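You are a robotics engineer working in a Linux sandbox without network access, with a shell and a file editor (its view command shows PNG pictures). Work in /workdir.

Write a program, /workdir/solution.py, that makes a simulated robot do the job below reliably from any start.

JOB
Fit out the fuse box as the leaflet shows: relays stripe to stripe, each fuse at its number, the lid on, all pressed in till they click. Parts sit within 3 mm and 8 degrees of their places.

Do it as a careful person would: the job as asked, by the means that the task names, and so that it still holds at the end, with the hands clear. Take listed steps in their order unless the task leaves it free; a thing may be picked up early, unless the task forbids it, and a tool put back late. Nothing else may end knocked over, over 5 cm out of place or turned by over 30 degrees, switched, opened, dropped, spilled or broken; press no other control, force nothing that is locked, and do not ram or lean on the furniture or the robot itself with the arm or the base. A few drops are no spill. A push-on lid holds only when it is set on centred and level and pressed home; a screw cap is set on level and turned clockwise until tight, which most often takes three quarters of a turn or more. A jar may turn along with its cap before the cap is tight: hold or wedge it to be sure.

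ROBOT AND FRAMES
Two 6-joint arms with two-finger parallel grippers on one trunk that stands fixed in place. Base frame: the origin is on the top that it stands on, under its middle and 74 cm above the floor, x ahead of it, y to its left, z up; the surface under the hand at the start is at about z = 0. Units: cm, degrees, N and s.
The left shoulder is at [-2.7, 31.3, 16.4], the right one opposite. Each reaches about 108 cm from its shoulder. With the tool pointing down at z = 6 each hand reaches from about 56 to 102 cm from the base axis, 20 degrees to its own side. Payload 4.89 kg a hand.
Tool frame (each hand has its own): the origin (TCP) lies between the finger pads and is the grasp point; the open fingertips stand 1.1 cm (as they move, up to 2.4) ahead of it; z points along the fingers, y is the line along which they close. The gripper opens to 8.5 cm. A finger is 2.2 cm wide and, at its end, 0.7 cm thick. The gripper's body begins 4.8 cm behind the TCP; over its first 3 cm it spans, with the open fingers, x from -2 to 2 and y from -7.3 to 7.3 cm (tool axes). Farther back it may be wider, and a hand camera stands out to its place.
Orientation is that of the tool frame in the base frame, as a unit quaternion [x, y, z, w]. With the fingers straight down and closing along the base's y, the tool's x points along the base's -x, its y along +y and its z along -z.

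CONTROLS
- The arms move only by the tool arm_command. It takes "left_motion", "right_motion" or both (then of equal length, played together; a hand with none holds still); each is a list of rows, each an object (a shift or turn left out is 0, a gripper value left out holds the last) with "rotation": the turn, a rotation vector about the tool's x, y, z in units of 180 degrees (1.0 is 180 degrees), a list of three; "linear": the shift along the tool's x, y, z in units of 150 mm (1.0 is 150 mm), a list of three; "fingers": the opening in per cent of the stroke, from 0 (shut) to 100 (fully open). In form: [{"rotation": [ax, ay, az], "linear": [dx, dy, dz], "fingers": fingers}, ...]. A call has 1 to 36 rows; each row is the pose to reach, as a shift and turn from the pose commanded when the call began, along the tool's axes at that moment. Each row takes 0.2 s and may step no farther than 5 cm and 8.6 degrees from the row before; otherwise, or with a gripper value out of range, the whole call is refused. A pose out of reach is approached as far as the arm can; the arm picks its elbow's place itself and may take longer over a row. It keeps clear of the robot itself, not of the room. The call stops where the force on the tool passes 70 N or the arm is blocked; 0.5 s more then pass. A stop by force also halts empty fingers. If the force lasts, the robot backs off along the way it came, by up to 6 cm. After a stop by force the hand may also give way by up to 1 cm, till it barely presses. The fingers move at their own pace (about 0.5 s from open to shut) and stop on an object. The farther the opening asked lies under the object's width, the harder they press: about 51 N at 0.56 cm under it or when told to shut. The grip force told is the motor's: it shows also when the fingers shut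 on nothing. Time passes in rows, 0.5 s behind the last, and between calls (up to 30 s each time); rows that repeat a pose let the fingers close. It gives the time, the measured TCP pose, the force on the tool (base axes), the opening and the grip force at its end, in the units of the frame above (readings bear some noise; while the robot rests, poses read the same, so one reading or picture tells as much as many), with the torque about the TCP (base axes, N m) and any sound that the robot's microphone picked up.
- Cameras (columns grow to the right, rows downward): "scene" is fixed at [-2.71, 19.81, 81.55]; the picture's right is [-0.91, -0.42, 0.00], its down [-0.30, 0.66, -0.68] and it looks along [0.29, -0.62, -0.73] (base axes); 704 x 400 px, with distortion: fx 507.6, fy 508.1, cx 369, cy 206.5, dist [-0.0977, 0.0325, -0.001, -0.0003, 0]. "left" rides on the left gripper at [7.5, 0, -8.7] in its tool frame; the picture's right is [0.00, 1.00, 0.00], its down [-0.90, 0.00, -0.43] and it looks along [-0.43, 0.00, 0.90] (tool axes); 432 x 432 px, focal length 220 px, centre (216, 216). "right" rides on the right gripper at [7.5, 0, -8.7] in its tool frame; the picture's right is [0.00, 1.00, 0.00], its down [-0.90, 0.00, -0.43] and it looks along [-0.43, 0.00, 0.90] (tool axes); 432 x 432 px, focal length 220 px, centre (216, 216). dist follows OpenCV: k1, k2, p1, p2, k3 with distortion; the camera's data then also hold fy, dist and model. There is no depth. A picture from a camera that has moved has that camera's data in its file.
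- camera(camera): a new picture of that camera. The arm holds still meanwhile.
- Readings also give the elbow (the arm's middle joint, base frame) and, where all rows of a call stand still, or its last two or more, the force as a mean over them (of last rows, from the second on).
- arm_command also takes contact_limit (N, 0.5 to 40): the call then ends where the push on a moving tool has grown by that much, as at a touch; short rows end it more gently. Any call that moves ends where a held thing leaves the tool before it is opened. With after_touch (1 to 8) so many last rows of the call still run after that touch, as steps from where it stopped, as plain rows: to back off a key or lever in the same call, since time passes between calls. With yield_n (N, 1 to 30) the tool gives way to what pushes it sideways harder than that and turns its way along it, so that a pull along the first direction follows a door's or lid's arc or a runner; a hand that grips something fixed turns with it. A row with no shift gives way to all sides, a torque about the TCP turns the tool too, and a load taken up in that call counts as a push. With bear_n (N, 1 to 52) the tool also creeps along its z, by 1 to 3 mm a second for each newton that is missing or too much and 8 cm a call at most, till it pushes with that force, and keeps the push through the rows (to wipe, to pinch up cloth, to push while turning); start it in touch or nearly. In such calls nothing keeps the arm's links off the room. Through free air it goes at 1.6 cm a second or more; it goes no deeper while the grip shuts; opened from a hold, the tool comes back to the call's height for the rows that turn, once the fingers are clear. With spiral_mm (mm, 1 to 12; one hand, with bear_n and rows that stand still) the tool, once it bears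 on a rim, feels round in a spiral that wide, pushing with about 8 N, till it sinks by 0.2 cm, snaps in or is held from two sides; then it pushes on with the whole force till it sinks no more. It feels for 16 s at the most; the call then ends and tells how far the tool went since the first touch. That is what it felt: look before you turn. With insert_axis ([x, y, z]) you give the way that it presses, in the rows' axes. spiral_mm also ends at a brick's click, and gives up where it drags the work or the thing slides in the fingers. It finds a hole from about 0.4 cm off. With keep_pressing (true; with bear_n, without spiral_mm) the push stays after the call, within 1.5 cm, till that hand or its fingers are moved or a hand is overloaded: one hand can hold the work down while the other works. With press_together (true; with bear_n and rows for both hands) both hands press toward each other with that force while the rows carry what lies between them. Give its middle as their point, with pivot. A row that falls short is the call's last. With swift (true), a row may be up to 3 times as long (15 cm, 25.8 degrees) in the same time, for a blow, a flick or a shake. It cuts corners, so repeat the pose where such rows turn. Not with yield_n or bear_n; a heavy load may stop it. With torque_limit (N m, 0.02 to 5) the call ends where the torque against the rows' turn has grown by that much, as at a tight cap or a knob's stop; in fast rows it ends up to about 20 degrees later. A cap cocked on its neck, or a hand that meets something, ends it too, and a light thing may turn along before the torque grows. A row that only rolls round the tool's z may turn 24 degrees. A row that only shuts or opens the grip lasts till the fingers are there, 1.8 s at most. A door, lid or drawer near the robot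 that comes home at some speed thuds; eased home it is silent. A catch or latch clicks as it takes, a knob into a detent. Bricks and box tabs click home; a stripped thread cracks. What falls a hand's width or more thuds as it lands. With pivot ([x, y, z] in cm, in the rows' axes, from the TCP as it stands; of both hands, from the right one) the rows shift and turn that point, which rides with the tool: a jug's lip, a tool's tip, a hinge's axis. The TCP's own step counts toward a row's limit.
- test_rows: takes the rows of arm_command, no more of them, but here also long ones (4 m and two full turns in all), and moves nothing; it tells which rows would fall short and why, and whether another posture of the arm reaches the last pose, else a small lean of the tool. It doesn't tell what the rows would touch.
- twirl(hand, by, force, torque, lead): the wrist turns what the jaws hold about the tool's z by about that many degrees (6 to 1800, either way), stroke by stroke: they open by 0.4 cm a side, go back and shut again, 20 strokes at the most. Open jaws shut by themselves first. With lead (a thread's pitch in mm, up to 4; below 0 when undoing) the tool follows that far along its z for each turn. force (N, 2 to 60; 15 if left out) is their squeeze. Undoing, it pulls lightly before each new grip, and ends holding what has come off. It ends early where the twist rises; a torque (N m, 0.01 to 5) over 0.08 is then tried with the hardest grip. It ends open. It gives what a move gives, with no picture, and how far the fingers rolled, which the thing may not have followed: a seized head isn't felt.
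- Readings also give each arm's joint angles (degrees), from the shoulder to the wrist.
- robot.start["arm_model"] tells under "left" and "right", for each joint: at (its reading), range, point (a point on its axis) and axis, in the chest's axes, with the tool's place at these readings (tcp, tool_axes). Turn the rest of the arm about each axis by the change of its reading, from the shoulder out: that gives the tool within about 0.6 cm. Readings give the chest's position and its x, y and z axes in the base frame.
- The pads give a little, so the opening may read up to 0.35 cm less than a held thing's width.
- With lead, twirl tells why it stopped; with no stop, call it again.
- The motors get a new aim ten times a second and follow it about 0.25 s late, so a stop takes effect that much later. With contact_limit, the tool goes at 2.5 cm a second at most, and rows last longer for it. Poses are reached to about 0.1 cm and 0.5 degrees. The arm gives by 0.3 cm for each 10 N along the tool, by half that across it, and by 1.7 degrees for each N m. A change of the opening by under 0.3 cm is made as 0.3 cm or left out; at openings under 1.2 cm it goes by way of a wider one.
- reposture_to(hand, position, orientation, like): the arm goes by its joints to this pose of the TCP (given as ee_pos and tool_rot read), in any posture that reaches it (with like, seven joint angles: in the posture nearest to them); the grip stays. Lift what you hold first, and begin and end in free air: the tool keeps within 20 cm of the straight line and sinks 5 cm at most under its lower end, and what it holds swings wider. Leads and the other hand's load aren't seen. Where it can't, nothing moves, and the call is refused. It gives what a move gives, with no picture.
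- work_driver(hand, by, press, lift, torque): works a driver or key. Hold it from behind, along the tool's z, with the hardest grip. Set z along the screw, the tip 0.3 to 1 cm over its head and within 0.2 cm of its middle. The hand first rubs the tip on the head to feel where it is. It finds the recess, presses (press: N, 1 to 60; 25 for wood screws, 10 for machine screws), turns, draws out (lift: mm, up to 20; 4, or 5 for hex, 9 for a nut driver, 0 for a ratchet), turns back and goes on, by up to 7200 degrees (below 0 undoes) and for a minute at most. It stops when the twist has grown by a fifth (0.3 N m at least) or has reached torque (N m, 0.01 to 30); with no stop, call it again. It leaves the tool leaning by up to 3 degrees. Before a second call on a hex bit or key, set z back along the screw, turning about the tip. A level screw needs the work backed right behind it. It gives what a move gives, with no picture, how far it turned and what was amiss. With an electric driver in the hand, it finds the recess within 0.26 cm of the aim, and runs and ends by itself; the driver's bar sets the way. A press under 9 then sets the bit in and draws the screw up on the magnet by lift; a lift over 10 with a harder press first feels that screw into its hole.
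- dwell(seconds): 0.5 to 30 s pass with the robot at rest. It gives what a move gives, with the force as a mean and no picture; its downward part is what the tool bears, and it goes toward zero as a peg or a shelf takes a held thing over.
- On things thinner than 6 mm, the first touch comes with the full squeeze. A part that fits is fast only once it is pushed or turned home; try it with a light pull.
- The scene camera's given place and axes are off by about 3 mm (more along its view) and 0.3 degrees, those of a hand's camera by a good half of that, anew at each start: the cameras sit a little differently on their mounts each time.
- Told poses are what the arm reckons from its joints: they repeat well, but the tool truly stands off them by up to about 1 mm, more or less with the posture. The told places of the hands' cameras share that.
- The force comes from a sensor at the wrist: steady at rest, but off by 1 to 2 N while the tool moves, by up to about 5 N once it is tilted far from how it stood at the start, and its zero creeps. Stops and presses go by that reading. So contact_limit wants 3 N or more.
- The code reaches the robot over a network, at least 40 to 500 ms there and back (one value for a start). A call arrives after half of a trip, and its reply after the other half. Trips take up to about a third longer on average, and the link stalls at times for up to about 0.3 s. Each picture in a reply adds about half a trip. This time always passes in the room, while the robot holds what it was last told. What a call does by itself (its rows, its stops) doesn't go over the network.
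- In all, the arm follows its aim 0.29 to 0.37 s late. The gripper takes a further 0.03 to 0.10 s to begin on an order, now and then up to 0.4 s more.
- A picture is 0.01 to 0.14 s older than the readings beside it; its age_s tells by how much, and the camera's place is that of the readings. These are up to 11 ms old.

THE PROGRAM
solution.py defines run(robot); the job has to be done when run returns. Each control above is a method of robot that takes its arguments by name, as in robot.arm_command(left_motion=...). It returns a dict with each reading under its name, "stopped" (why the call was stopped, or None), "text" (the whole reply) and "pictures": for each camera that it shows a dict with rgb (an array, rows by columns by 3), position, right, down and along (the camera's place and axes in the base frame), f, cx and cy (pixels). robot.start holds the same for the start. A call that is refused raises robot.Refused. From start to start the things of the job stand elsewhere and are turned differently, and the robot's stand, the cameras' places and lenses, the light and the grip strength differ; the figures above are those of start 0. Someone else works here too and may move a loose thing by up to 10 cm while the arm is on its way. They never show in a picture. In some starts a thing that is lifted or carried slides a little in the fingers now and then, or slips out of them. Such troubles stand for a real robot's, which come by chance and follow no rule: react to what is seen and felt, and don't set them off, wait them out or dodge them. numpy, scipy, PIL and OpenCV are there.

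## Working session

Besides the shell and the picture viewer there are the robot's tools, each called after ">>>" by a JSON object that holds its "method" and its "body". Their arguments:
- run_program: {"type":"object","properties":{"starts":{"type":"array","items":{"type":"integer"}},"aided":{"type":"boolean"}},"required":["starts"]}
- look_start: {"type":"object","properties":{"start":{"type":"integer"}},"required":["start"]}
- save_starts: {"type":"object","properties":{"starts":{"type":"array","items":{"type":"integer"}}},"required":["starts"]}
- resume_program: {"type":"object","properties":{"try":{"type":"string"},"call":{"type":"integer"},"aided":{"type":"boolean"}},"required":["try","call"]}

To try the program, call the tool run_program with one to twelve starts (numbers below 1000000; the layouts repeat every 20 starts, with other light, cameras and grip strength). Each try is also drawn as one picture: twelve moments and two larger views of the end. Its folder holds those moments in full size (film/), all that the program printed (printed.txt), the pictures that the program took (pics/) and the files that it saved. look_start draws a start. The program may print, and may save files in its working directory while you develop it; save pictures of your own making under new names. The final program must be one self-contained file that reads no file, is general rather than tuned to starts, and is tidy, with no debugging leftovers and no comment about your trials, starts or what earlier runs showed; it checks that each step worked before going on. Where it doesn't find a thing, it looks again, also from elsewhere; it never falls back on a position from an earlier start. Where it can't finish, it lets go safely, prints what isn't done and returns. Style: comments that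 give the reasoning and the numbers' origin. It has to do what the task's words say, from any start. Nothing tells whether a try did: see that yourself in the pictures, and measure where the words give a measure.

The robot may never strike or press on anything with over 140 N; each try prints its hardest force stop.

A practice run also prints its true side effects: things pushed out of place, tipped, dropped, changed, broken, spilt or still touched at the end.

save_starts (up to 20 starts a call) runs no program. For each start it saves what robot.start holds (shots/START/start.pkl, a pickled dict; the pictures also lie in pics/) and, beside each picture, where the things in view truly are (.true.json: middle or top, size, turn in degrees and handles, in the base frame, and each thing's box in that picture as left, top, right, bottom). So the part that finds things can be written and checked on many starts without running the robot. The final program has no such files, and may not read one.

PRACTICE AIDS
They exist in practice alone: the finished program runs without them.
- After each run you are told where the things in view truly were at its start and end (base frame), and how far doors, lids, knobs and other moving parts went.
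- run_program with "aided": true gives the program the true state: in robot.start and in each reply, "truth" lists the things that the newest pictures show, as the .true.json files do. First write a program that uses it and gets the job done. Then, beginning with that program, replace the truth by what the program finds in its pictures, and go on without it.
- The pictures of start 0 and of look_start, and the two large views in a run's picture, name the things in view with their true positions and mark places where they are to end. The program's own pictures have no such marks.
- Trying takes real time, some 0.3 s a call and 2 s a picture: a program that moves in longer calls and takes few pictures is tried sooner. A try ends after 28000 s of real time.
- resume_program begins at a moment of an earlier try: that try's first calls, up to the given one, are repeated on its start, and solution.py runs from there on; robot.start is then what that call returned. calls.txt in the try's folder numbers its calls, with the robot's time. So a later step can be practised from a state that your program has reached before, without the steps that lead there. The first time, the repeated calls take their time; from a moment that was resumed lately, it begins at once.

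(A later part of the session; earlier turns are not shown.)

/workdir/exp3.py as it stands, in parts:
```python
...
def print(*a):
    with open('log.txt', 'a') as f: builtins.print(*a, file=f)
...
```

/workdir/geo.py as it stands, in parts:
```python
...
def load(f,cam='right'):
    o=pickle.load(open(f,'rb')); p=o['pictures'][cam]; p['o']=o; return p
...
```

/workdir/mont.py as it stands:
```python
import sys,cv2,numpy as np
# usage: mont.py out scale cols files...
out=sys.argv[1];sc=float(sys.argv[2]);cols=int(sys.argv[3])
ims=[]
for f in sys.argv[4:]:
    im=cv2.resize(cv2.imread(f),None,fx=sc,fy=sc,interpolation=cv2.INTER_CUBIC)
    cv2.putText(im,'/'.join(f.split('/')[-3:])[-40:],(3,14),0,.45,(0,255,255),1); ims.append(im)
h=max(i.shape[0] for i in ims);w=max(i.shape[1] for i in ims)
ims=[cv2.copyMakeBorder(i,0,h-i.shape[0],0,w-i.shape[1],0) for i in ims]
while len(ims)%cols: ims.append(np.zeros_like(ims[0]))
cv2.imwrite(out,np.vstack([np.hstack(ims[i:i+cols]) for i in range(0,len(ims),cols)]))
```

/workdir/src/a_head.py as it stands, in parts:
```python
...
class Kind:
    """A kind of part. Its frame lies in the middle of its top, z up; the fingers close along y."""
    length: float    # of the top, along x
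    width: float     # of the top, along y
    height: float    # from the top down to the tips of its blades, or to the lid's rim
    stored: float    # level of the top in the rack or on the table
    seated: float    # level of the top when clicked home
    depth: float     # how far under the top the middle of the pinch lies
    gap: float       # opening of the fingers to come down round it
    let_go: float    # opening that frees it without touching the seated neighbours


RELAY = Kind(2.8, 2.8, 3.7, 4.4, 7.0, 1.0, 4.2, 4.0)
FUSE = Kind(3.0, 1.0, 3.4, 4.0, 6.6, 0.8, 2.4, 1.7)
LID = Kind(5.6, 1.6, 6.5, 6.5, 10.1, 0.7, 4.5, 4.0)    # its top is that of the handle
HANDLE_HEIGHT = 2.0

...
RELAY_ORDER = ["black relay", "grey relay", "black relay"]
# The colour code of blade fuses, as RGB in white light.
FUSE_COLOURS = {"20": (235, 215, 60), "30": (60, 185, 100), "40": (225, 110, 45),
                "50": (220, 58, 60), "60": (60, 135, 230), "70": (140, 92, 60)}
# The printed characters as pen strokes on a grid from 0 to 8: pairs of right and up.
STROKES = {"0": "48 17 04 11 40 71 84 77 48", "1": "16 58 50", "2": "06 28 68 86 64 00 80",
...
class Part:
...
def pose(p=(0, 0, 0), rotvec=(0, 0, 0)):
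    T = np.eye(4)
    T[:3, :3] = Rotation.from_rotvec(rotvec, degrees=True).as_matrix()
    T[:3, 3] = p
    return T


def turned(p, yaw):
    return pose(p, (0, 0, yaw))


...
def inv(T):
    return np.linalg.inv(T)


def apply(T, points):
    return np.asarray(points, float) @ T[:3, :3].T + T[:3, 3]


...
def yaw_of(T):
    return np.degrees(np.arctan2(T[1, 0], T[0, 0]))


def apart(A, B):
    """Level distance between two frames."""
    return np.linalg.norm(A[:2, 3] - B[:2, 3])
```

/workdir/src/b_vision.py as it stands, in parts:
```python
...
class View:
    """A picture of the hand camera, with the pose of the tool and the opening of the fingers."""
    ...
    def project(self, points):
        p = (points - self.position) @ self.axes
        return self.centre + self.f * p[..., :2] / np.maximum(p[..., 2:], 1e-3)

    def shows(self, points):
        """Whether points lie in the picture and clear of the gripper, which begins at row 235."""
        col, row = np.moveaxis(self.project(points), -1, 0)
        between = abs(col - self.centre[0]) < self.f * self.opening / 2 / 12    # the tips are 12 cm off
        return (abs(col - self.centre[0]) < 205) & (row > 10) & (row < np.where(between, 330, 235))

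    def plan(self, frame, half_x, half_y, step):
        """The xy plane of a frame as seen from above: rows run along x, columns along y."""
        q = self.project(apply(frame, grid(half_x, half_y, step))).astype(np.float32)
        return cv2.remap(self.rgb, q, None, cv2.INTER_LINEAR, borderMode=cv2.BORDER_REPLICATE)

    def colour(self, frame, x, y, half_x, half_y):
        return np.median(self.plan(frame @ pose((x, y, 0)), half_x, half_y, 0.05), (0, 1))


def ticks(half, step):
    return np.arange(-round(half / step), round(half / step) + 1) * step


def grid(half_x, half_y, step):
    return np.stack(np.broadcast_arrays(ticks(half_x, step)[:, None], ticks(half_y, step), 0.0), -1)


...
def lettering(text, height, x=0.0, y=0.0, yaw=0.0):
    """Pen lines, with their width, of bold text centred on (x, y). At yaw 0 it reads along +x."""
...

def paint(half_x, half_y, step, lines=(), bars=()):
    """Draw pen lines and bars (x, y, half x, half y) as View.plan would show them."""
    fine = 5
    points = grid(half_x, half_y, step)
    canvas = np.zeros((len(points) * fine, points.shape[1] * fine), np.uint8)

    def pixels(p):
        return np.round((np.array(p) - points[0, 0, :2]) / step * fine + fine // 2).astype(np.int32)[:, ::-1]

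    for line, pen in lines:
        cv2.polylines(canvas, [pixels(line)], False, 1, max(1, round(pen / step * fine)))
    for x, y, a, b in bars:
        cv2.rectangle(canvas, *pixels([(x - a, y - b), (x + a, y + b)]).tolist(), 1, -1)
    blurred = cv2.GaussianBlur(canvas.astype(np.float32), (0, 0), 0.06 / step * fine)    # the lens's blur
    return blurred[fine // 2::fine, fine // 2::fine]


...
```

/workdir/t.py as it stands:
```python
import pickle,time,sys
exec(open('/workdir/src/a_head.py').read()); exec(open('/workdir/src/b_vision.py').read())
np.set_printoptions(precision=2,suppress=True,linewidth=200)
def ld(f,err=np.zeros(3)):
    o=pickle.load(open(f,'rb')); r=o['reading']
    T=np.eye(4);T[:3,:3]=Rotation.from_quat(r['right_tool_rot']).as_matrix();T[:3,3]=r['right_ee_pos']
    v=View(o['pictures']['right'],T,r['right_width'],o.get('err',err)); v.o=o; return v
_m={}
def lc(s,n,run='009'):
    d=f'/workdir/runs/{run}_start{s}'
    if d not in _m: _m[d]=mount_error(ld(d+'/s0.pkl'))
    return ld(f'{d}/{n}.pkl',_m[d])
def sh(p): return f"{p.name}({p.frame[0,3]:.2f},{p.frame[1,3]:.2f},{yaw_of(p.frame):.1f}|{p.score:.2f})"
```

View /tmp/m.png

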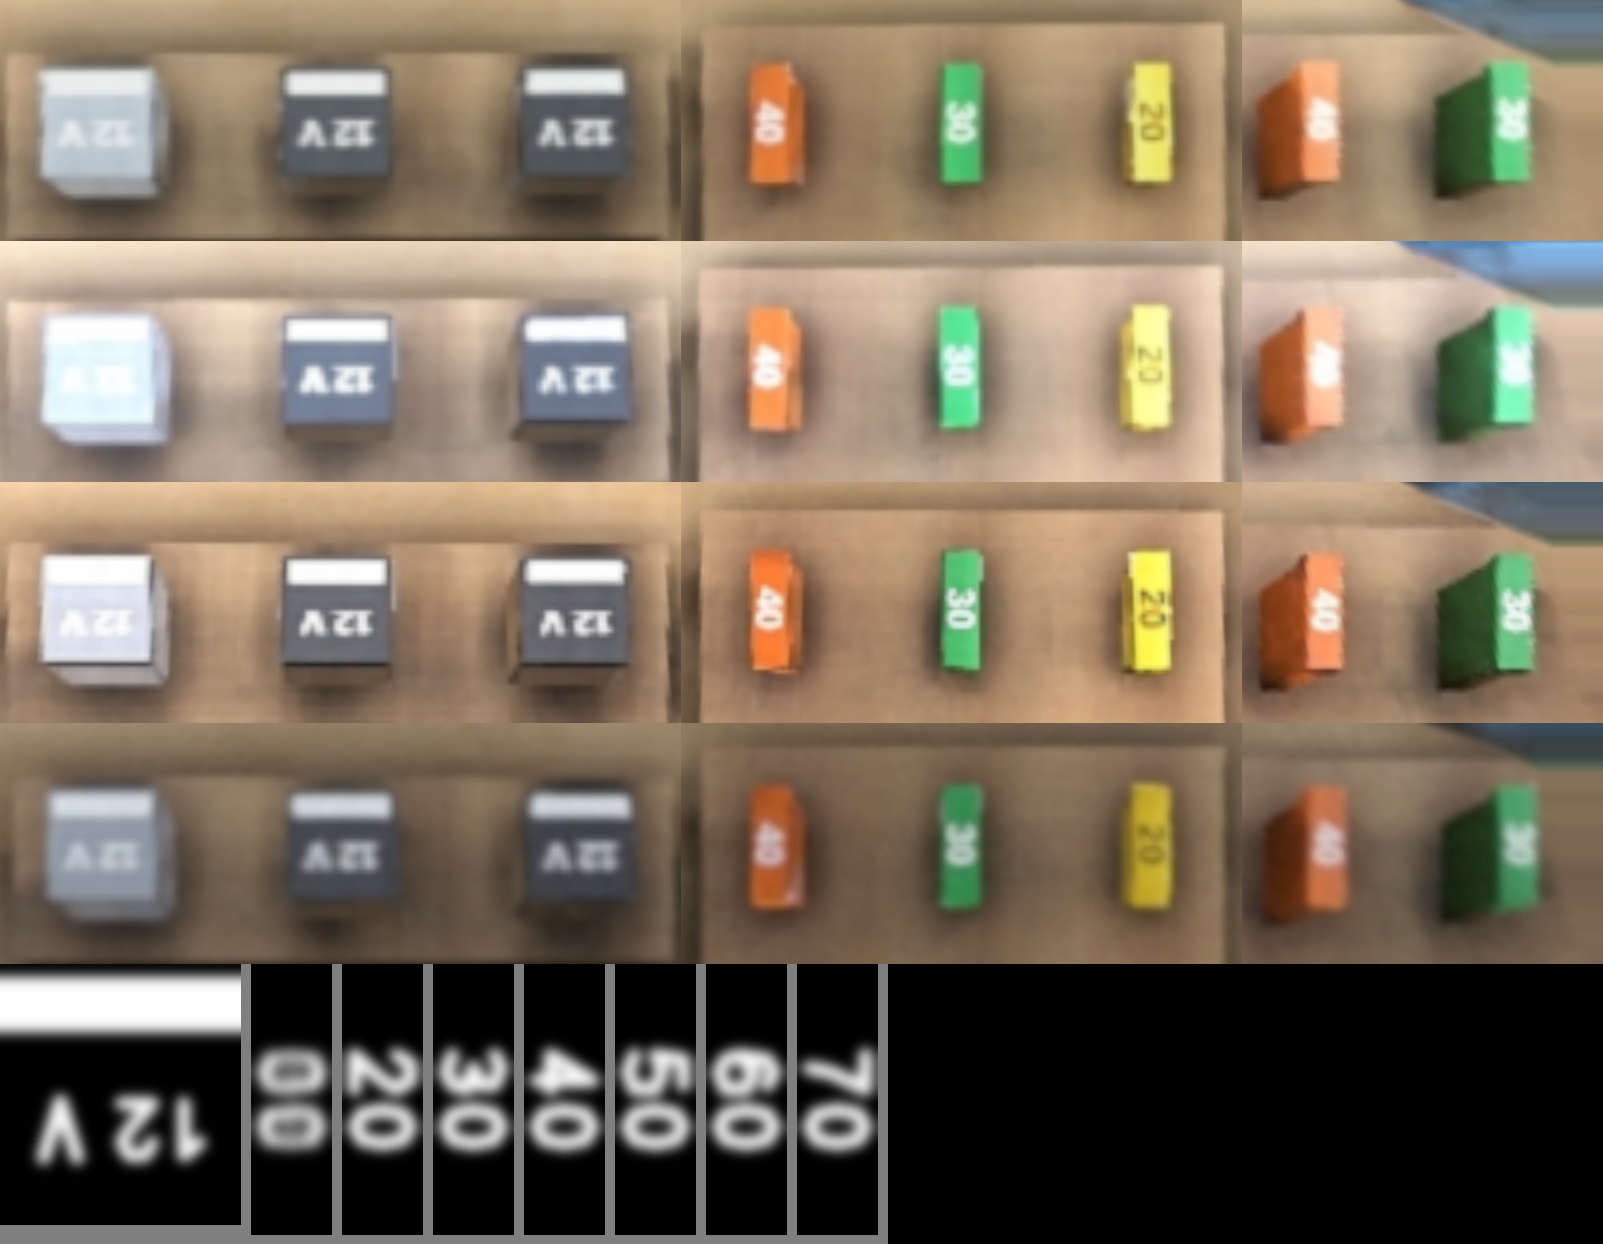

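```bash
cd /workdir && python3 - <<'E'
s=open('src/b_vision.py').read()
i=s.index('def paint(')
s=s[:i]+'''def paint(half, step, lines=(), shapes=()):
    """Draw pen lines and the convex hulls of shapes as View.plan would show them."""
    fine = 4
    points = grid(*half, step)
    canvas = np.zeros((len(points) * fine, points.shape[1] * fine), np.uint8)

    def pixels(p):
        return np.round((p - points[0, 0, :2]) / step * fine + fine // 2).astype(np.int32)[:, ::-1]

    for line, pen in lines:
        cv2.polylines(canvas, [pixels(line)], False, 1, max(1, round(pen / step * fine)))
    for shape in shapes:
        cv2.fillConvexPoly(canvas, cv2.convexHull(pixels(shape)), 1)
    blurred = cv2.GaussianBlur(canvas.astype(np.float32), (0, 0), 0.07 / step * fine)    # the lens's blur
    return blurred[fine // 2::fine, fine // 2::fine]


def rectangle(length, width, x=0.0):
    return np.array([(x + a * length / 2, b * width / 2) for a in (-1, 1) for b in (-1, 1)])


def ink(kind, text, half, step):
    """The print on a part's top: a fuse's number, or a relay's stripe (at -x) and its "12 V"."""
    if kind is RELAY:
        lines = lettering("12", 0.65, 0.35, 0.42, -90) + lettering("V", 0.7, 0.35, -0.6, -90)
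        return paint(half, step, lines, [rectangle(0.56, 2.45, -0.9)])
    return paint(half, step, lettering(text, 0.7))


def looks(kind, text, step, eye=None):
    """The areas of a part that each have a colour of their own: top, print and, seen from eye, flanks."""
    half = (kind.length / 2 + kind.margin, kind.width / 2 + kind.margin)
    top = rectangle(kind.length, kind.width)
    areas = [paint(half, step, shapes=[top])]
    if kind is not LID:
        areas.append(ink(kind, text, half, step))
    if eye is not None:
        foot = top + (eye[:2] - top) * kind.flank / (eye[2] + kind.flank)
        areas.append(paint(half, step, shapes=[np.vstack([top, foot])]))
    return areas


def likeness(plan, areas):
    """At each point, the share of the colours' variance that the areas explain, from 0 to 1.

    That doesn't change with the light or the colours. Three grey levels of noise keep blanks out.
    """
    rows, cols = areas[0].shape
    basis, weights, _ = np.linalg.svd(np.array([(a - a.mean()).ravel() for a in areas]).T, full_matrices=False)
    units = basis.T[weights > 0.01 * weights[0]].reshape(-1, rows, cols) / np.sqrt(rows * cols)
    explained = sum(cv2.filter2D(plan, -1, unit.astype(np.float32)) ** 2 for unit in units)
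    variance = cv2.blur(plan * plan, (cols, rows)) - cv2.blur(plan, (cols, rows)) ** 2
    share = explained.sum(-1) / (variance + 3 ** 2).sum(-1)
    return share[rows // 2:-(rows // 2), cols // 2:-(cols // 2)]


def matches(view, around, reach, yaws, areas, step, count=1):
    """The best places of a pattern in the plane of a frame, within reach of it, as (score, frame)."""
    points = grid(reach, reach, step)
    half = points[-1, -1, :2] + np.array(areas[0].shape) // 2 * step
    found = []
    for yaw in yaws:
        frame = around @ turned((0, 0, 0), yaw)
        score = likeness(view.plan(frame, *half, step), areas)
        if count > 1:
            score *= view.shows(apply(frame, points))
        peaks = np.flatnonzero((score == cv2.dilate(score, np.ones((7, 7)))) & (score > 0.8 * score.max() / count))
        for peak in peaks[np.argsort(-score.flat[peaks])[:count]]:
            found.append((float(score.flat[peak]), frame @ pose(points.reshape(-1, 3)[peak])))
    best = []
    for score, frame in sorted(found, key=lambda match: -match[0]):
        if len(best) < count and all(apart(frame, other) > 1.5 for _, other in best):
            best.append((score, frame))
    return best or [(0.0, around)]


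# ---------------------------------------------------------------------------------------- the parts

def hue(rgb):
    return np.degrees(np.arctan2(np.sqrt(3) * (rgb[1] - rgb[2]), 2 * rgb[0] - rgb[1] - rgb[2]))


def wrapped(angle):
    return (angle + 180) % 360 - 180


def part_at(view, kind, frame):
    """Name the part whose top lies about at frame, and place it exactly. None if it isn't one."""
    step = kind.margin / 15
    body = view.colour(frame, 1.0, 0, 0.2, 0.25)
    name, text, legible = "lid", None, 1.0
    if kind is not LID:
        # The print tells which way round it stands. Of a fuse, the colour leaves one or two numbers.
        texts = [n for n, c in FUSE_COLOURS.items() if abs(wrapped(hue(body) - hue(c))) < kind.hue_range]
        inner = (kind.length / 2 - 0.2, kind.width / 2 - 0.15)
        yaws = np.add.outer(np.arange(0, 360, kind.symmetry), ticks(8, 4)).ravel()
        readings = [(*matches(view, frame, 0.35, yaws, [ink(kind, t, inner, step)], step)[0], t)
                    for t in (texts if kind is FUSE else [None])]
        if not readings:
            return None
        legible, frame, text = max(readings, key=lambda reading: reading[0])
    for reach, yaws in ((kind.margin, ticks(9, 3)), (3 * step, ticks(2, 0.5))):
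        areas = looks(kind, text, step, apply(inv(frame), view.position))
        score, frame = matches(view, frame, reach, yaws, areas, step)[0]
    body = view.colour(frame, 1.0, 0, 0.2, 0.25)
    surround = view.colour(frame, 0, 0, kind.length / 2 + 1.5, kind.width / 2 + 1.5)
    p = Part(kind.name + (text or ''), kind, frame, score)
    p.legible = legible; p.body = body; p.surround = surround
    return p


def find_parts(view, kind, around, reach):
    """All parts of a kind whose tops lie at the level of a frame and within reach of it, best first."""
    step = kind.margin / 4
    rough = matches(view, around, reach, np.arange(0, 360 if kind is RELAY else 180, 10), looks(kind, "00", step), step, count=12)
    parts = []
    for score, frame in rough:
        p = part_at(view, kind, frame)
        if p: p.rough = score; parts.append(p)
    return sorted(parts, key=lambda part: -part.score)


'''
open('src/b_vision.py','w').write(s)
s=open('src/a_head.py').read()
s=s.replace('''    let_go: float    # opening that frees it without touching the seated neighbours
''','''    let_go: float    # opening that frees it without touching the seated neighbours
    flank: float
    margin: float
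    symmetry: int
    hue_range: float
    name: str
''').replace('4.2, 4.0)','4.2, 4.0, 2.7, 0.6, 90, 0, "R")').replace('2.4, 1.7)','2.4, 1.7, 2.3, 0.45, 180, 15, "F")').replace('4.5, 4.0)','4.5, 4.0, 2.0, 1.0, 180, 0, "L")')
open('src/a_head.py','w').write(s)
E
cat > /tmp/a.py <<'E'
exec(open('/workdir/t.py').read())
from multiprocessing import Pool
cv2.setNumThreads(1)
def job(s):
    R=[]
    for n in ('s0','s1','s2','p0a','p1a','p3a','p4a','p7a','l1','l2'):
        v=lc(s,n)
        for k in (RELAY,FUSE,LID):
            if n[0]=='p' and k is not (RELAY if n[1]<'3' else FUSE): continue
            if n[0]=='l' and k is not LID: continue
            T=[t for t in v.o['truth'] if {'R':'relay','F':' fuse','L':'lid'}[k.name] in t['name'] and abs(t['foot_top_z'][1]-k.stored)<.2]
            t0=time.time()
            P=find_parts(v,k,turned((v.tool[0,3]-(6 if n[0]=='s' else 0),v.tool[1,3],k.stored),0),8 if n[0]=='p' or n=='l2' else 22)
            dt=time.time()-t0
            for p in P:
                t=[t for t in T if np.hypot(*(np.array(t['centre'][:2])-p.frame[:2,3]))<.8]
                R.append((s,n,k.name,p.name,t[0]['name'] if t else None,p.rough,p.score,p.legible,p.frame[:2,3]-(t[0]['centre'][:2] if t else 0),wrapped(yaw_of(p.frame)-(t[0]['yaw']+(90 if k is not LID else 0) if t else 0)),p.body,p.surround,dt))
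            for t in T:
                c=np.r_[t['centre'][:2],k.stored]
                if v.shows(c) and not any(np.hypot(*(c[:2]-p.frame[:2,3]))<.8 for p in P) and (n[0]!='p' or np.hypot(*(c[:2]-v.tool[:2,3]))<8): R.append((s,n,k.name,'MISS',t['name'],0,0,0,v.project(c),0,np.zeros(3),np.ones(3),dt))
    return R
R=sum(Pool(8).map(job,range(2,14)),[]); pickle.dump(R,open('/tmp/R.pkl','wb'))
E
cat > /tmp/b.py <<'E'
import pickle,numpy as np,collections
np.set_printoptions(precision=2,suppress=True,linewidth=200)
R=pickle.load(open('/tmp/R.pkl','rb'))
print('time',max(r[-1] for r in R))
print('MISS',[(r[0],r[1],r[4],r[8].round().tolist()) for r in R if r[3]=='MISS'])
G=collections.defaultdict(list)
for r in R:
    if r[4] and r[3]!='MISS': G[(r[2],r[4],r[1])].append(r)
for k in sorted(G):
    g=G[k]; f=lambda i:np.array([r[i] for r in g]); y=(f(9)+90)%180-90 if k[0]!='R' else f(9)
    sh=f(10).mean(1)/f(11).mean(1)
    print(*k[1:],len(g),set(f(3).tolist()),'rough %.2f score %.2f leg %.2f'%(f(5).min(),f(6).min(),f(7).min()),'d',f(8).mean(0),f(8).std(0),'yaw %.1f'%abs(y).max(),'shade %.2f-%.2f'%(sh.min(),sh.max()))
for k in 'RFL':
    F=sorted([r for r in R if r[2]==k and not r[4]],key=lambda r:-r[6]-r[7]*.5)
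    print(k,len(F))
    for r in F[:8]: print('   ',r[0],r[1],r[3],'%.2f %.2f %.2f'%r[5:8],r[8],r[10].round(),r[11].round())
E
nproc; time python3 /tmp/a.py && python3 /tmp/b.py
```

```text
2
time 19.28460192680359
MISS [(2, 's1', 'green fuse', [420.0, 58.0]), (6, 's1', 'fuse box lid', [12.0, 193.0]), (7, 's1', 'orange fuse', [376.0, 59.0]), (7, 's1', 'blue fuse', [407.0, 120.0]), (7, 's1', 'green fuse', [420.0, 59.0]), (7, 's1', 'brown fuse', [366.0, 120.0]), (8, 's1', 'green fuse', [420.0, 57.0])]
blue fuse s1 11 {'F60'} rough 0.56 score 0.90 leg 0.83 d [ 0.05 -0.1 ] [0.08 0.09] yaw 2.0 shade 1.19-1.40
blue fuse s2 12 {'F60'} rough 0.84 score 0.86 leg 0.87 d [0.05 0.01] [0.06 0.03] yaw 1.0 shade 1.06-1.22
brown fuse p7a 12 {'F70'} rough 0.49 score 0.60 leg 0.84 d [ 0.03 -0.  ] [0.05 0.02] yaw 1.5 shade 0.81-1.08
brown fuse s1 11 {'F70'} rough 0.57 score 0.87 leg 0.80 d [ 0.04 -0.07] [0.08 0.07] yaw 3.5 shade 0.94-1.09
brown fuse s2 12 {'F70'} rough 0.65 score 0.80 leg 0.81 d [0.05 0.02] [0.06 0.04] yaw 6.5 shade 0.92-1.08
green fuse p4a 4 {'F30'} rough 0.39 score 0.79 leg 0.87 d [-0.    0.02] [0.02 0.01] yaw 1.5 shade 0.85-0.93
green fuse s1 2 {'F30'} rough 0.51 score 0.87 leg 0.87 d [ 0.11 -0.05] [0.04 0.01] yaw 1.0 shade 1.16-1.17
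green fuse s2 12 {'F30'} rough 0.64 score 0.72 leg 0.88 d [0.08 0.01] [0.06 0.03] yaw 1.5 shade 0.90-1.01
orange fuse p3a 12 {'F40'} rough 0.70 score 0.74 leg 0.86 d [0.05 0.02] [0.05 0.02] yaw 1.0 shade 1.08-1.18
orange fuse s1 11 {'F40'} rough 0.53 score 0.82 leg 0.81 d [ 0.07 -0.08] [0.09 0.07] yaw 2.0 shade 1.19-1.34
orange fuse s2 12 {'F40'} rough 0.67 score 0.73 leg 0.83 d [0.08 0.04] [0.06 0.04] yaw 1.5 shade 1.03-1.18
red fuse p4a 12 {'F50'} rough 0.72 score 0.85 leg 0.89 d [0.01 0.02] [0.06 0.03] yaw 1.0 shade 0.89-1.11
red fuse s2 12 {'F50'} rough 0.74 score 0.81 leg 0.86 d [ 0.06 -0.01] [0.06 0.04] yaw 2.5 shade 0.81-0.96
yellow fuse p4a 12 {'F20'} rough 0.67 score 0.73 leg 0.70 d [0.02 0.01] [0.04 0.03] yaw 1.0 shade 1.26-1.42
yellow fuse s2 12 {'F20'} rough 0.66 score 0.79 leg 0.66 d [ 0.1  -0.04] [0.06 0.04] yaw 1.5 shade 1.24-1.46
fuse box lid l1 14 {'L'} rough 0.53 score 0.84 leg 1.00 d [0.06 0.14] [0.15 0.21] yaw 1.0 shade 0.44-0.57
fuse box lid l2 18 {'L'} rough 0.22 score 0.33 leg 1.00 d [0.03 0.02] [0.29 0.22] yaw 8.0 shade 0.40-0.68
fuse box lid s0 12 {'L'} rough 0.50 score 0.58 leg 1.00 d [-0.06  0.05] [0.09 0.06] yaw 2.0 shade 0.43-0.66
fuse box lid s1 3 {'L'} rough 0.51 score 0.55 leg 1.00 d [-0.03  0.42] [0.08 0.02] yaw 4.5 shade 0.48-0.51
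black relay p0a 24 {'R'} rough 0.26 score 0.70 leg 0.81 d [-0.03  0.01] [0.05 0.05] yaw 0.5 shade 0.55-1.03
black relay p1a 12 {'R'} rough 0.25 score 0.70 leg 0.87 d [-0.03 -0.04] [0.04 0.05] yaw 0.5 shade 0.58-0.67
black relay s0 24 {'R'} rough 0.60 score 0.77 leg 0.86 d [ 0.01 -0.03] [0.08 0.05] yaw 1.5 shade 0.69-0.86
black relay s1 12 {'R'} rough 0.42 score 0.83 leg 0.88 d [0.04 0.  ] [0.1  0.07] yaw 0.5 shade 0.76-0.91
grey relay p0a 1 {'R'} rough 0.26 score 0.56 leg 0.27 d [-0.22  0.3 ] [0. 0.] yaw 69.0 shade 1.52-1.52
grey relay p1a 12 {'R'} rough 0.58 score 0.68 leg 0.49 d [-0.03 -0.02] [0.04 0.05] yaw 0.5 shade 1.24-1.49
grey relay s0 12 {'R'} rough 0.77 score 0.80 leg 0.56 d [ 0.04 -0.04] [0.06 0.04] yaw 1.5 shade 1.29-1.52
R 623
    9 s1 R 0.41 0.77 0.67 [ 33.21 -44.96] [77. 82. 87.] [ 91.  95. 101.]
    13 s1 R 0.51 0.63 0.69 [ 33.54 -61.6 ] [189. 191. 185.] [156. 154. 146.]
    3 s0 R 0.45 0.59 0.68 [ 29.45 -72.39] [83. 86. 95.] [189. 187. 187.]
    13 s1 R 0.43 0.56 0.70 [ 32.46 -39.5 ] [77. 81. 86.] [73. 76. 80.]
    9 s1 R 0.42 0.55 0.68 [ 32.53 -50.35] [ 95. 100. 106.] [ 95. 100. 106.]
    5 s0 R 0.43 0.55 0.68 [ 12.82 -68.56] [157. 129.  96.] [146. 119.  91.]
    13 s0 R 0.50 0.53 0.73 [ 29.59 -66.39] [68. 69. 70.] [147. 143. 135.]
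    10 p0a R 0.35 0.63 0.51 [ 10.77 -55.67] [200. 171. 141.] [182. 155. 124.]
F 644
    9 s1 F50 0.64 0.73 0.81 [ 29.81 -54.17] [42. 41. 40.] [95. 89. 75.]
    4 s1 F60 0.64 0.65 0.80 [ 29.73 -53.99] [27. 27. 28.] [64. 60. 54.]
    8 s0 F40 0.58 0.64 0.80 [ 29.57 -55.87] [38. 34. 34.] [62. 55. 49.]
    10 s0 F60 0.66 0.75 0.56 [ 46.36 -59.48] [74. 78. 84.] [67. 71. 78.]
    5 s0 F50 0.62 0.67 0.66 [ 29.49 -55.9 ] [21. 18. 18.] [44. 38. 33.]
    9 s0 F60 0.56 0.61 0.78 [ 29.3  -55.85] [24. 26. 27.] [55. 48. 41.]
    10 s1 F60 0.66 0.73 0.53 [ 46.02 -54.95] [77. 81. 89.] [73. 70. 76.]
    6 s2 F60 0.53 0.65 0.67 [ 11.48 -36.35] [47. 50. 56.] [67. 63. 62.]
L 673
    6 s1 L 0.62 0.73 1.00 [ 31.28 -67.11] [79. 86. 98.] [200. 205. 210.]
    5 s0 L 0.37 0.71 1.00 [ 19.96 -86.43] [216. 205. 191.] [192. 180. 167.]
    12 s1 L 0.59 0.69 1.00 [ 27.42 -67.49] [74. 77. 86.] [173. 172. 172.]
    13 l1 L 0.32 0.67 1.00 [ 34.28 -82.64] [ 91. 110.  77.] [126. 128. 118.]
    8 s1 L 0.40 0.67 1.00 [ 30.74 -67.55] [72. 74. 80.] [176. 170. 168.]
    11 s0 L 0.33 0.66 1.00 [ 38.84 -60.57] [50. 43. 39.] [53. 50. 46.]
    11 l1 L 0.31 0.66 1.00 [ 34.25 -82.78] [76. 89. 62.] [112. 111.  95.]
    11 s0 L 0.49 0.66 1.00 [ 41.92 -65.19] [123. 117. 108.] [77. 64. 49.]
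real	5m1.530s
user	9m53.233s
sys	0m0.894s
```

```bash
cd /workdir && cat > /tmp/c.py <<'E'
exec(open('/workdir/t.py').read())
import dataclasses
V=[]
for s in range(2,14):
    for n in ('s0','l1','l2'):
        v=lc(s,n); t=[t for t in v.o['truth'] if 'lid' in t['name']][0]
        V.append((v,turned((*t['centre'][:2],6.5),t['yaw'])))
for L,W,H in [(5.6,1.6,2),(5.4,1.6,2),(5.8,1.6,2),(5.6,1.5,2),(5.6,1.6,1.6),(5.6,1.6,2.4),(5.4,1.6,2.4),(5.5,1.55,2.2)]:
    k=dataclasses.replace(LID,length=L,width=W,flank=H); LID=k; o=[]
    for v,T in V:
        sc,F=matches(v,T,.5,[0],looks(k,None,.05,apply(inv(T),v.position)),.05)[0]; o.append([sc,*(F-T)[:2,3]])
    o=np.array(o).reshape(12,3,3); print(L,W,H,o.mean(0).round(3).tolist(),o[...,0].min(0))
E
python3 /tmp/c.py
```

```text
5.6 1.6 2 [[0.866, -0.053, 0.044], [0.9, 0.042, 0.067], [0.884, 0.015, 0.07]] [0.57 0.86 0.71]
5.4 1.6 2 [[0.833, -0.054, 0.076], [0.881, 0.039, 0.05], [0.858, 0.012, 0.062]] [0.56 0.83 0.69]
5.8 1.6 2 [[0.88, -0.049, 0.044], [0.904, 0.048, 0.085], [0.89, 0.018, 0.075]] [0.57 0.87 0.71]
5.6 1.5 2 [[0.87, -0.028, 0.038], [0.927, 0.043, 0.074], [0.904, 0.016, 0.074]] [0.58 0.89 0.7 ]
5.6 1.6 1.6 [[0.867, -0.063, 0.047], [0.893, 0.056, 0.122], [0.867, 0.009, 0.119]] [0.56 0.85 0.68]
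5.6 1.6 2.4 [[0.861, -0.04, 0.041], [0.895, 0.033, 0.015], [0.894, 0.02, 0.018]] [0.58 0.84 0.73]
5.4 1.6 2.4 [[0.827, -0.039, 0.069], [0.885, 0.034, -0.026], [0.877, 0.015, 0.017]] [0.56 0.83 0.72]
5.5 1.55 2.2 [[0.853, -0.032, 0.054], [0.911, 0.038, 0.026], [0.896, 0.019, 0.041]] [0.58 0.87 0.71]
```

```bash
cd /workdir && python3 - <<'E'
s=open('src/b_vision.py').read()
i=s.index('def rectangle(')
j=s.index('def likeness(')
s=s[:i]+'''def rectangle(length, width, x=0.0):
    return np.array([(x + a * length / 2, b * width / 2) for a in (-1, 1) for b in (-1, 1)])


RELAY_TEXT = lettering("12", 0.65, 0, 0.42, -90) + lettering("V", 0.7, 0, -0.6, -90)
RELAY_TEXT_X, RELAY_STRIPE_X = 0.35, -0.9


def ink(kind, number, half, step):
    """The print on a part's top: a fuse's number, or a relay's stripe and its "12 V"."""
    if kind is FUSE:
        return paint(half, step, lettering(number, 0.7))
    lines = [(line + (RELAY_TEXT_X, 0), pen) for line, pen in RELAY_TEXT]
    return paint(half, step, lines, [rectangle(0.56, 2.45, RELAY_STRIPE_X)])


def looks(kind, number, step, eye=None):
    """The areas of a part that each have a colour of their own: top, print and, seen from eye, flanks."""
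    half = (kind.length / 2 + kind.margin, kind.width / 2 + kind.margin)
    top = rectangle(kind.length, kind.width)
    areas = [paint(half, step, shapes=[top])]
    if kind is not LID:
        areas.append(ink(kind, number, half, step))
    if eye is not None:
        foot = top + (eye[:2] - top) * kind.flank / (eye[2] + kind.flank)
        areas.append(paint(half, step, shapes=[np.vstack([top, foot])]))
    return areas


'''+s[j:]
i=s.index('def hue(')
s=s[:i]+'''def hue(rgb):
    return np.degrees(np.arctan2(np.sqrt(3) * (rgb[1] - rgb[2]), 2 * rgb[0] - rgb[1] - rgb[2]))


def saturation(rgb):
    return np.ptp(rgb) / (max(rgb) + 1)


def read_print(view, kind, frame, number, turns):
    """How well a print fits a top that stands about at frame, or turned from it, and the frame it gives."""
    pattern = ink(kind, number, (kind.length / 2 - 0.2, kind.width / 2 - 0.15), 0.05)
    return matches(view, frame, 0.4, np.add.outer(turns, ticks(10, 5)).ravel(), [pattern], 0.05)[0]


def place_exactly(view, kind, frame, number=None):
    """Fit the whole look of a part, first roughly and then finely."""
    for step, reach, yaws in ((0.08, kind.margin, ticks(9, 3)), (0.03, 0.12, ticks(2, 1))):
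        areas = looks(kind, number, step, apply(inv(frame), view.position))
        score, frame = matches(view, frame, reach, yaws, areas, step)[0]
    return score, frame


def fuse_at(view, frame):
    """The fuse whose top lies about at frame, or None.

    Glare pales a colour but leaves its hue. That narrows it to one number, or for orange and brown
    to two, and the print then has to fit.
    """
    body = (view.colour(frame, 1.0, 0, 0.2, 0.2) + view.colour(frame, -1.0, 0, 0.2, 0.2)) / 2
    readings = [(*read_print(view, FUSE, frame, number, (0, 180)), number) for number, colour in FUSE_HUES.items()
                if saturation(body) > 0.22 and abs(wrapped(hue(body) - colour)) < 16]
    legible, frame, number = max(readings, key=lambda reading: reading[0], default=(0, frame, None))
    if legible < 0.4:
        return None
    score, frame = place_exactly(view, FUSE, frame, number)
    p = Part(f"fuse {number}", FUSE, frame, score); p.x = (legible, saturation(body), wrapped(hue(body) - FUSE_HUES[number]))
    return p


def relay_at(view, frame):
    """The relay whose top lies about at frame, or None."""
    legible, frame = read_print(view, RELAY, frame, None, (0, 90, 180, 270))
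    body = view.colour(frame, 1.0, 0, 0.15, 1.0)
    if legible < 0.2 or saturation(body) > 0.35:
        return None
    score, frame = place_exactly(view, RELAY, frame)
    text = matches(view, frame @ pose((RELAY_TEXT_X, 0, 0)), 0.15, [0], [paint((0.6, 1.15), 0.05, RELAY_TEXT)], 0.05)[0][0]
    shade = view.colour(frame, 1.0, 0, 0.15, 1.0).mean() / (view.colour(frame, RELAY_STRIPE_X, 0, 0.15, 1.0).mean() + 1)
    p = Part("black relay" if shade < 0.55 else "grey relay", RELAY, frame, score); p.x = (legible, text, shade)
    return p


def lid_at(view, frame):
    """The lid whose handle lies about at frame, or None. The lid is clear, so only its handle counts."""
    score, frame = place_exactly(view, LID, frame)
    body = view.colour(frame, 0, 0, 2.2, 0.5)
    a, b = LID.length / 2 + 1.5, LID.width / 2 + 1.5
    around = [view.colour(frame, x, y, 0.4, 0.4).mean() for x, y in ((a, 0), (-a, 0), (0, b), (0, -b))]
    if not view.shows(apply(frame, [(LID.length / 2, 0, 0), (-LID.length / 2, 0, 0)])).all(): return None
    p = Part("lid", LID, frame, score); p.x = (np.sort(around)[0] / body.mean(), np.sort(around)[1] / body.mean(), saturation(body))
    return p


FINDERS = {FUSE: fuse_at, RELAY: relay_at, LID: lid_at}


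def find_parts(view, kind, around, reach):
    """All parts of a kind whose tops lie at the level of a frame and within reach of it, best first."""
    step = kind.margin / 3.2
    yaws = np.arange(0, 360 if kind is RELAY else 180, 15)
    rough = matches(view, around, reach, yaws, looks(kind, "00", step), step, count=12)
    parts = []
    for score, frame in rough:
        p = score > 0.35 and FINDERS[kind](view, frame)
        if p: p.rough = score; parts.append(p)
    return sorted(parts, key=lambda part: -part.score)


'''
open('src/b_vision.py','w').write(s)
s=open('src/a_head.py').read()
s=s.replace('LID = Kind(5.6, 1.6,','LID = Kind(5.8, 1.55,').replace('4.0, 2.0, 1.0, 180','4.0, 2.3, 1.0, 180')
i=s.index('# The colour code'); j=s.index('# The printed char')
s=s[:i]+'''# The colour code of blade fuses as hues: yellow, green, orange, red, blue and brown.
FUSE_HUES = {"20": 54, "30": 136, "40": 22, "50": -1, "60": 214, "70": 24}
'''+s[j:]
s=s.replace('def apart(','def wrapped(angle):\n    return (angle + 180) % 360 - 180\n\n\ndef apart(')
open('src/a_head.py','w').write(s)
E
cat > /tmp/a.py <<'E'
exec(open('/workdir/t.py').read())
from multiprocessing import Pool
cv2.setNumThreads(1)
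def job(s):
    R=[]
    for n in ('s0','s1','s2','p0a','p1a','p3a','p4a','p7a','l1','l2'):
        v=lc(s,n)
        for k in (RELAY,FUSE,LID):
            if n[0]=='p' and k is not (RELAY if n[1]<'3' else FUSE): continue
            if n[0]=='l' and k is not LID: continue
            T=[t for t in v.o['truth'] if {'R':'relay','F':' fuse','L':'lid'}[k.name] in t['name'] and abs(t['foot_top_z'][1]-k.stored)<.2]
            t0=time.time()
            if n[0]=='p':
                T=[min(T,key=lambda t:np.hypot(*(t['centre'][:2]-v.tool[:2,3])))]
                P=[FINDERS[k](v,turned((*(T[0]['centre'][:2]+np.random.uniform(-.25,.25,2)),k.stored),np.random.uniform(-6,6)))]; P=[p for p in P if p]
                for p in P: p.rough=1
            else: P=find_parts(v,k,turned((v.tool[0,3]-(6 if n[0]=='s' else 0),v.tool[1,3],k.stored),0),14 if n=='l2' else 22)
            dt=time.time()-t0; used=set()
            for p in P:
                t=[t for t in T if np.hypot(*(np.array(t['centre'][:2])-p.frame[:2,3]))<(2.5 if k is LID else .8)]
                if t and id(t[0]) in used: continue
                if t: used.add(id(t[0]))
                R.append((s,n,k.name,p.name,t[0]['name'] if t else None,p.rough,p.score,p.x,p.frame[:2,3]-(t[0]['centre'][:2] if t else 0),wrapped(yaw_of(p.frame)-(t[0]['yaw']+(90 if k is not LID else 0) if t else 0)),dt))
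            for t in T:
                c=np.r_[t['centre'][:2],k.stored]
                if v.shows(c) and id(t) not in used: R.append((s,n,k.name,'MISS',t['name'],0,0,0,v.project(c),0,dt))
    return R
R=sum(Pool(2).map(job,range(2,14)),[]); pickle.dump(R,open('/tmp/R.pkl','wb'))
E
cat > /tmp/b.py <<'E'
import pickle,numpy as np,collections
np.set_printoptions(precision=2,suppress=True,linewidth=200)
R=pickle.load(open('/tmp/R.pkl','rb'))
print('time',max(r[-1] for r in R))
print('MISS',[(r[0],r[1],r[4],r[8].round().tolist()) for r in R if r[3]=='MISS'])
G=collections.defaultdict(list)
for r in R:
    if r[4] and r[3]!='MISS': G[(r[2],r[4],r[1])].append(r)
for k in sorted(G):
    g=G[k]; f=lambda i:np.array([r[i] for r in g]); y=(f(9)+90)%180-90 if k[0]!='R' else f(9)
    print(*k[1:],len(g),set(f(3).tolist()),'rough %.2f score %.2f'%(f(5).min(),f(6).min()),f(7).min(0),f(7).max(0),'d',f(8).mean(0),f(8).std(0),'yaw %.1f'%abs(y).max())
for k in 'RFL':
    F=sorted([r for r in R if r[2]==k and not r[4] and not (abs(r[8]-(30,-45))<(7,10)).all()],key=lambda r:-r[6]*min(1,r[7][{'R':1,'F':0,'L':0}[k]]/(1.5 if k=='L' else 1)))
    print(k,len(F))
    for r in F[:7]: print('   ',r[0],r[1],r[3],'%.2f %.2f'%r[5:7],np.array(r[7]),r[8])
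E
time python3 /tmp/a.py && python3 /tmp/b.py
```

```text
time 2.963454484939575
MISS [(2, 's1', 'blue fuse', [406.0, 119.0]), (2, 's1', 'green fuse', [420.0, 58.0]), (2, 's1', 'fuse box lid', [20.0, 201.0]), (3, 's1', 'blue fuse', [408.0, 116.0]), (6, 's1', 'blue fuse', [406.0, 120.0]), (6, 's1', 'green fuse', [419.0, 60.0]), (6, 's1', 'brown fuse', [366.0, 120.0]), (6, 's1', 'fuse box lid', [12.0, 193.0]), (7, 's1', 'black relay', [50.0, 32.0]), (7, 's1', 'orange fuse', [376.0, 59.0]), (7, 's1', 'blue fuse', [407.0, 120.0]), (7, 's1', 'green fuse', [420.0, 59.0]), (7, 's1', 'brown fuse', [366.0, 120.0]), (8, 's1', 'green fuse', [420.0, 57.0]), (9, 's1', 'blue fuse', [409.0, 118.0]), (9, 's1', 'brown fuse', [367.0, 118.0]), (10, 's1', 'blue fuse', [411.0, 118.0]), (10, 's1', 'brown fuse', [370.0, 118.0]), (13, 's1', 'green fuse', [418.0, 57.0]), (13, 's1', 'fuse box lid', [12.0, 174.0])]
blue fuse s1 6 {'fuse 60'} rough 0.48 score 0.90 [0.81 0.54 5.17] [0.87 0.63 6.7 ] d [ 0.08 -0.11] [0.08 0.08] yaw 2.0
blue fuse s2 12 {'fuse 60'} rough 0.80 score 0.86 [ 0.87  0.62 -3.83] [0.93 0.77 4.58] d [0.05 0.01] [0.06 0.03] yaw 1.0
brown fuse p7a 12 {'fuse 70'} rough 1.00 score 0.60 [ 0.84  0.46 -2.96] [0.93 0.58 1.18] d [ 0.03 -0.  ] [0.05 0.02] yaw 1.5
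brown fuse s1 8 {'fuse 70'} rough 0.54 score 0.88 [ 0.84  0.41 -4.42] [0.89 0.52 0.74] d [ 0.04 -0.08] [0.09 0.07] yaw 3.0
brown fuse s2 12 {'fuse 70'} rough 0.58 score 0.80 [ 0.82  0.41 -2.74] [0.93 0.58 1.25] d [0.06 0.02] [0.06 0.04] yaw 7.0
green fuse s2 12 {'fuse 30'} rough 0.58 score 0.72 [ 0.88  0.58 -3.27] [ 0.93  0.63 10.71] d [0.08 0.01] [0.06 0.03] yaw 1.0
orange fuse p3a 12 {'fuse 40'} rough 1.00 score 0.74 [ 0.86  0.7  -2.12] [0.92 0.85 1.87] d [0.05 0.02] [0.05 0.03] yaw 1.2
orange fuse s1 11 {'fuse 40'} rough 0.50 score 0.82 [ 0.81  0.45 -5.9 ] [0.89 0.67 0.58] d [ 0.07 -0.08] [0.09 0.07] yaw 2.0
orange fuse s2 12 {'fuse 40'} rough 0.63 score 0.73 [ 0.83  0.67 -1.82] [0.9  0.86 2.63] d [0.08 0.04] [0.06 0.03] yaw 1.0
red fuse s2 12 {'fuse 50'} rough 0.70 score 0.81 [ 0.87  0.64 -3.23] [0.93 0.78 1.26] d [ 0.05 -0.01] [0.06 0.04] yaw 2.0
yellow fuse p4a 12 {'fuse 20'} rough 1.00 score 0.73 [ 0.68  0.44 -6.56] [0.83 0.88 6.06] d [0.02 0.01] [0.04 0.04] yaw 0.6
yellow fuse s2 12 {'fuse 20'} rough 0.64 score 0.79 [ 0.67  0.36 -7.11] [0.78 0.8  5.99] d [ 0.1  -0.05] [0.06 0.05] yaw 2.0
fuse box lid l1 12 {'lid'} rough 0.49 score 0.86 [1.36 1.75 0.02] [2.33 2.4  0.25] d [0.05 0.12] [0.16 0.24] yaw 1.0
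fuse box lid l2 12 {'lid'} rough 0.48 score 0.71 [1.22 1.53 0.04] [2.34 2.4  0.25] d [0.03 0.05] [0.16 0.16] yaw 1.0
fuse box lid s0 12 {'lid'} rough 0.40 score 0.60 [1.28 1.4  0.02] [2.33 2.54 0.25] d [-0.02  0.04] [0.09 0.06] yaw 2.0
black relay p0a 12 {'black relay'} rough 1.00 score 0.81 [0.86 0.78 0.22] [0.93 0.85 0.36] d [-0.05 -0.01] [0.04 0.04] yaw 0.6
black relay s0 24 {'black relay'} rough 0.51 score 0.77 [0.86 0.71 0.28] [0.94 0.85 0.52] d [-0.   -0.03] [0.08 0.05] yaw 1.0
black relay s1 11 {'black relay'} rough 0.48 score 0.86 [0.89 0.74 0.31] [0.93 0.84 0.47] d [0.02 0.  ] [0.09 0.07] yaw 1.0
grey relay p1a 12 {'grey relay'} rough 1.00 score 0.68 [0.51 0.67 0.67] [0.91 0.81 0.92] d [-0.03 -0.02] [0.04 0.05] yaw 1.4
grey relay s0 12 {'grey relay'} rough 0.75 score 0.80 [0.53 0.52 0.68] [0.91 0.82 0.95] d [ 0.03 -0.04] [0.06 0.04] yaw 1.0
R 182
    3 s1 grey relay 0.54 0.55 [0.4  0.43 0.68] [ 42.62 -54.24]
    12 s1 grey relay 0.53 0.55 [0.4  0.42 0.67] [ 42.68 -54.39]
    10 s1 grey relay 0.56 0.56 [0.41 0.41 0.73] [ 42.84 -53.91]
    5 s1 grey relay 0.48 0.51 [0.32 0.44 0.69] [ 42.75 -54.21]
    9 s1 grey relay 0.48 0.52 [0.35 0.4  0.68] [ 42.7  -54.18]
    4 s1 grey relay 0.53 0.54 [0.4  0.37 0.68] [ 42.66 -54.29]
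    11 s1 grey relay 0.48 0.49 [0.31 0.4  0.66] [ 42.47 -54.2 ]
F 17
    3 s0 fuse 40 0.55 0.58 [0.53 0.36 3.45] [ 33.41 -57.14]
    6 s0 fuse 70 0.58 0.63 [0.46 0.32 3.3 ] [ 33.59 -57.15]
    3 s2 fuse 70 0.52 0.69 [0.42 0.32 6.64] [ 17.44 -14.69]
    8 s0 fuse 40 0.51 0.57 [0.45 0.33 3.89] [ 16.36 -68.49]
    10 s1 fuse 20 0.53 0.58 [ 0.45  0.22 -5.24] [ 46.98 -38.8 ]
    3 s0 fuse 40 0.50 0.64 [0.4  0.34 4.64] [ 16.16 -68.42]
    11 s2 fuse 70 0.49 0.63 [0.41 0.41 6.31] [ 17.29 -14.72]
L 380
    11 s1 lid 0.56 0.61 [1.18 1.34 0.47] [ 19.53 -32.85]
    10 l2 lid 0.45 0.59 [1.13 1.54 0.29] [ 20.47 -65.02]
    2 l1 lid 0.45 0.58 [1.11 1.97 0.33] [ 20.61 -63.3 ]
    10 l1 lid 0.50 0.55 [1.13 1.62 0.29] [ 20.49 -62.56]
    12 l2 lid 0.41 0.56 [1.1  1.83 0.35] [ 20.9  -63.52]
    3 l2 lid 0.43 0.62 [0.98 1.88 0.32] [ 20.14 -71.02]
    12 s1 lid 0.56 0.58 [1.07 1.42 0.36] [ 19.85 -33.01]
real	1m43.658s
user	3m24.639s
sys	0m0.522s
```

```bash
cd /workdir && python3 - <<'E'
import pickle,numpy as np
np.set_printoptions(precision=2,suppress=True,linewidth=200)
R=pickle.load(open('/tmp/R.pkl','rb'))
for r in R:
    if r[2]=='L' and r[4] and r[3]!='MISS' and (abs(r[8]).max()>.18 or r[6]<.8): print(r[0],r[1],round(r[6],2),np.array(r[7]),r[8])
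E
python3 mont.py /tmp/m.png 1 4 runs/009_start{5,9,8,10}/l1.png runs/009_start{5,9,8,10}/l2.png runs/009_start{5,9,8,10}/l3.png runs/009_start{5,9,8,10}/l6.png
```

```text
2 l1 0.93 [2.21 2.33 0.13] [ 0.21 -0.07]
2 l2 0.94 [2.34 2.4  0.13] [ 0.23 -0.1 ]
4 l1 0.89 [2.33 2.4  0.16] [0.18 0.08]
5 l1 0.86 [1.98 2.13 0.05] [0.27 0.63]
5 l2 0.91 [2.23 2.24 0.06] [0.17 0.2 ]
6 l1 0.97 [2.18 2.21 0.19] [ 0.06 -0.2 ]
6 l2 0.97 [2.25 2.28 0.19] [ 0.08 -0.2 ]
8 l1 0.91 [2.03 2.03 0.09] [-0.26  0.18]
8 l2 0.91 [2.12 2.12 0.09] [-0.24  0.07]
9 l1 0.88 [1.97 2.1  0.08] [-0.05  0.41]
9 l2 0.91 [2.13 2.14 0.09] [-0.25  0.01]
10 l1 0.89 [2.12 2.17 0.2 ] [0.2  0.25]
10 l2 0.91 [2.3  2.4  0.21] [0.21 0.21]
11 s0 0.6 [1.28 1.4  0.09] [-0.08  0.13]
11 l1 0.91 [1.36 1.75 0.08] [-0.19  0.22]
11 l2 0.71 [1.22 1.53 0.11] [-0.19  0.12]
12 l1 0.9 [2.03 2.19 0.14] [ 0.08 -0.19]
13 l1 0.88 [1.94 2.04 0.02] [0.1  0.29]
13 l2 0.9 [2.07 2.16 0.04] [0.16 0.29]
```

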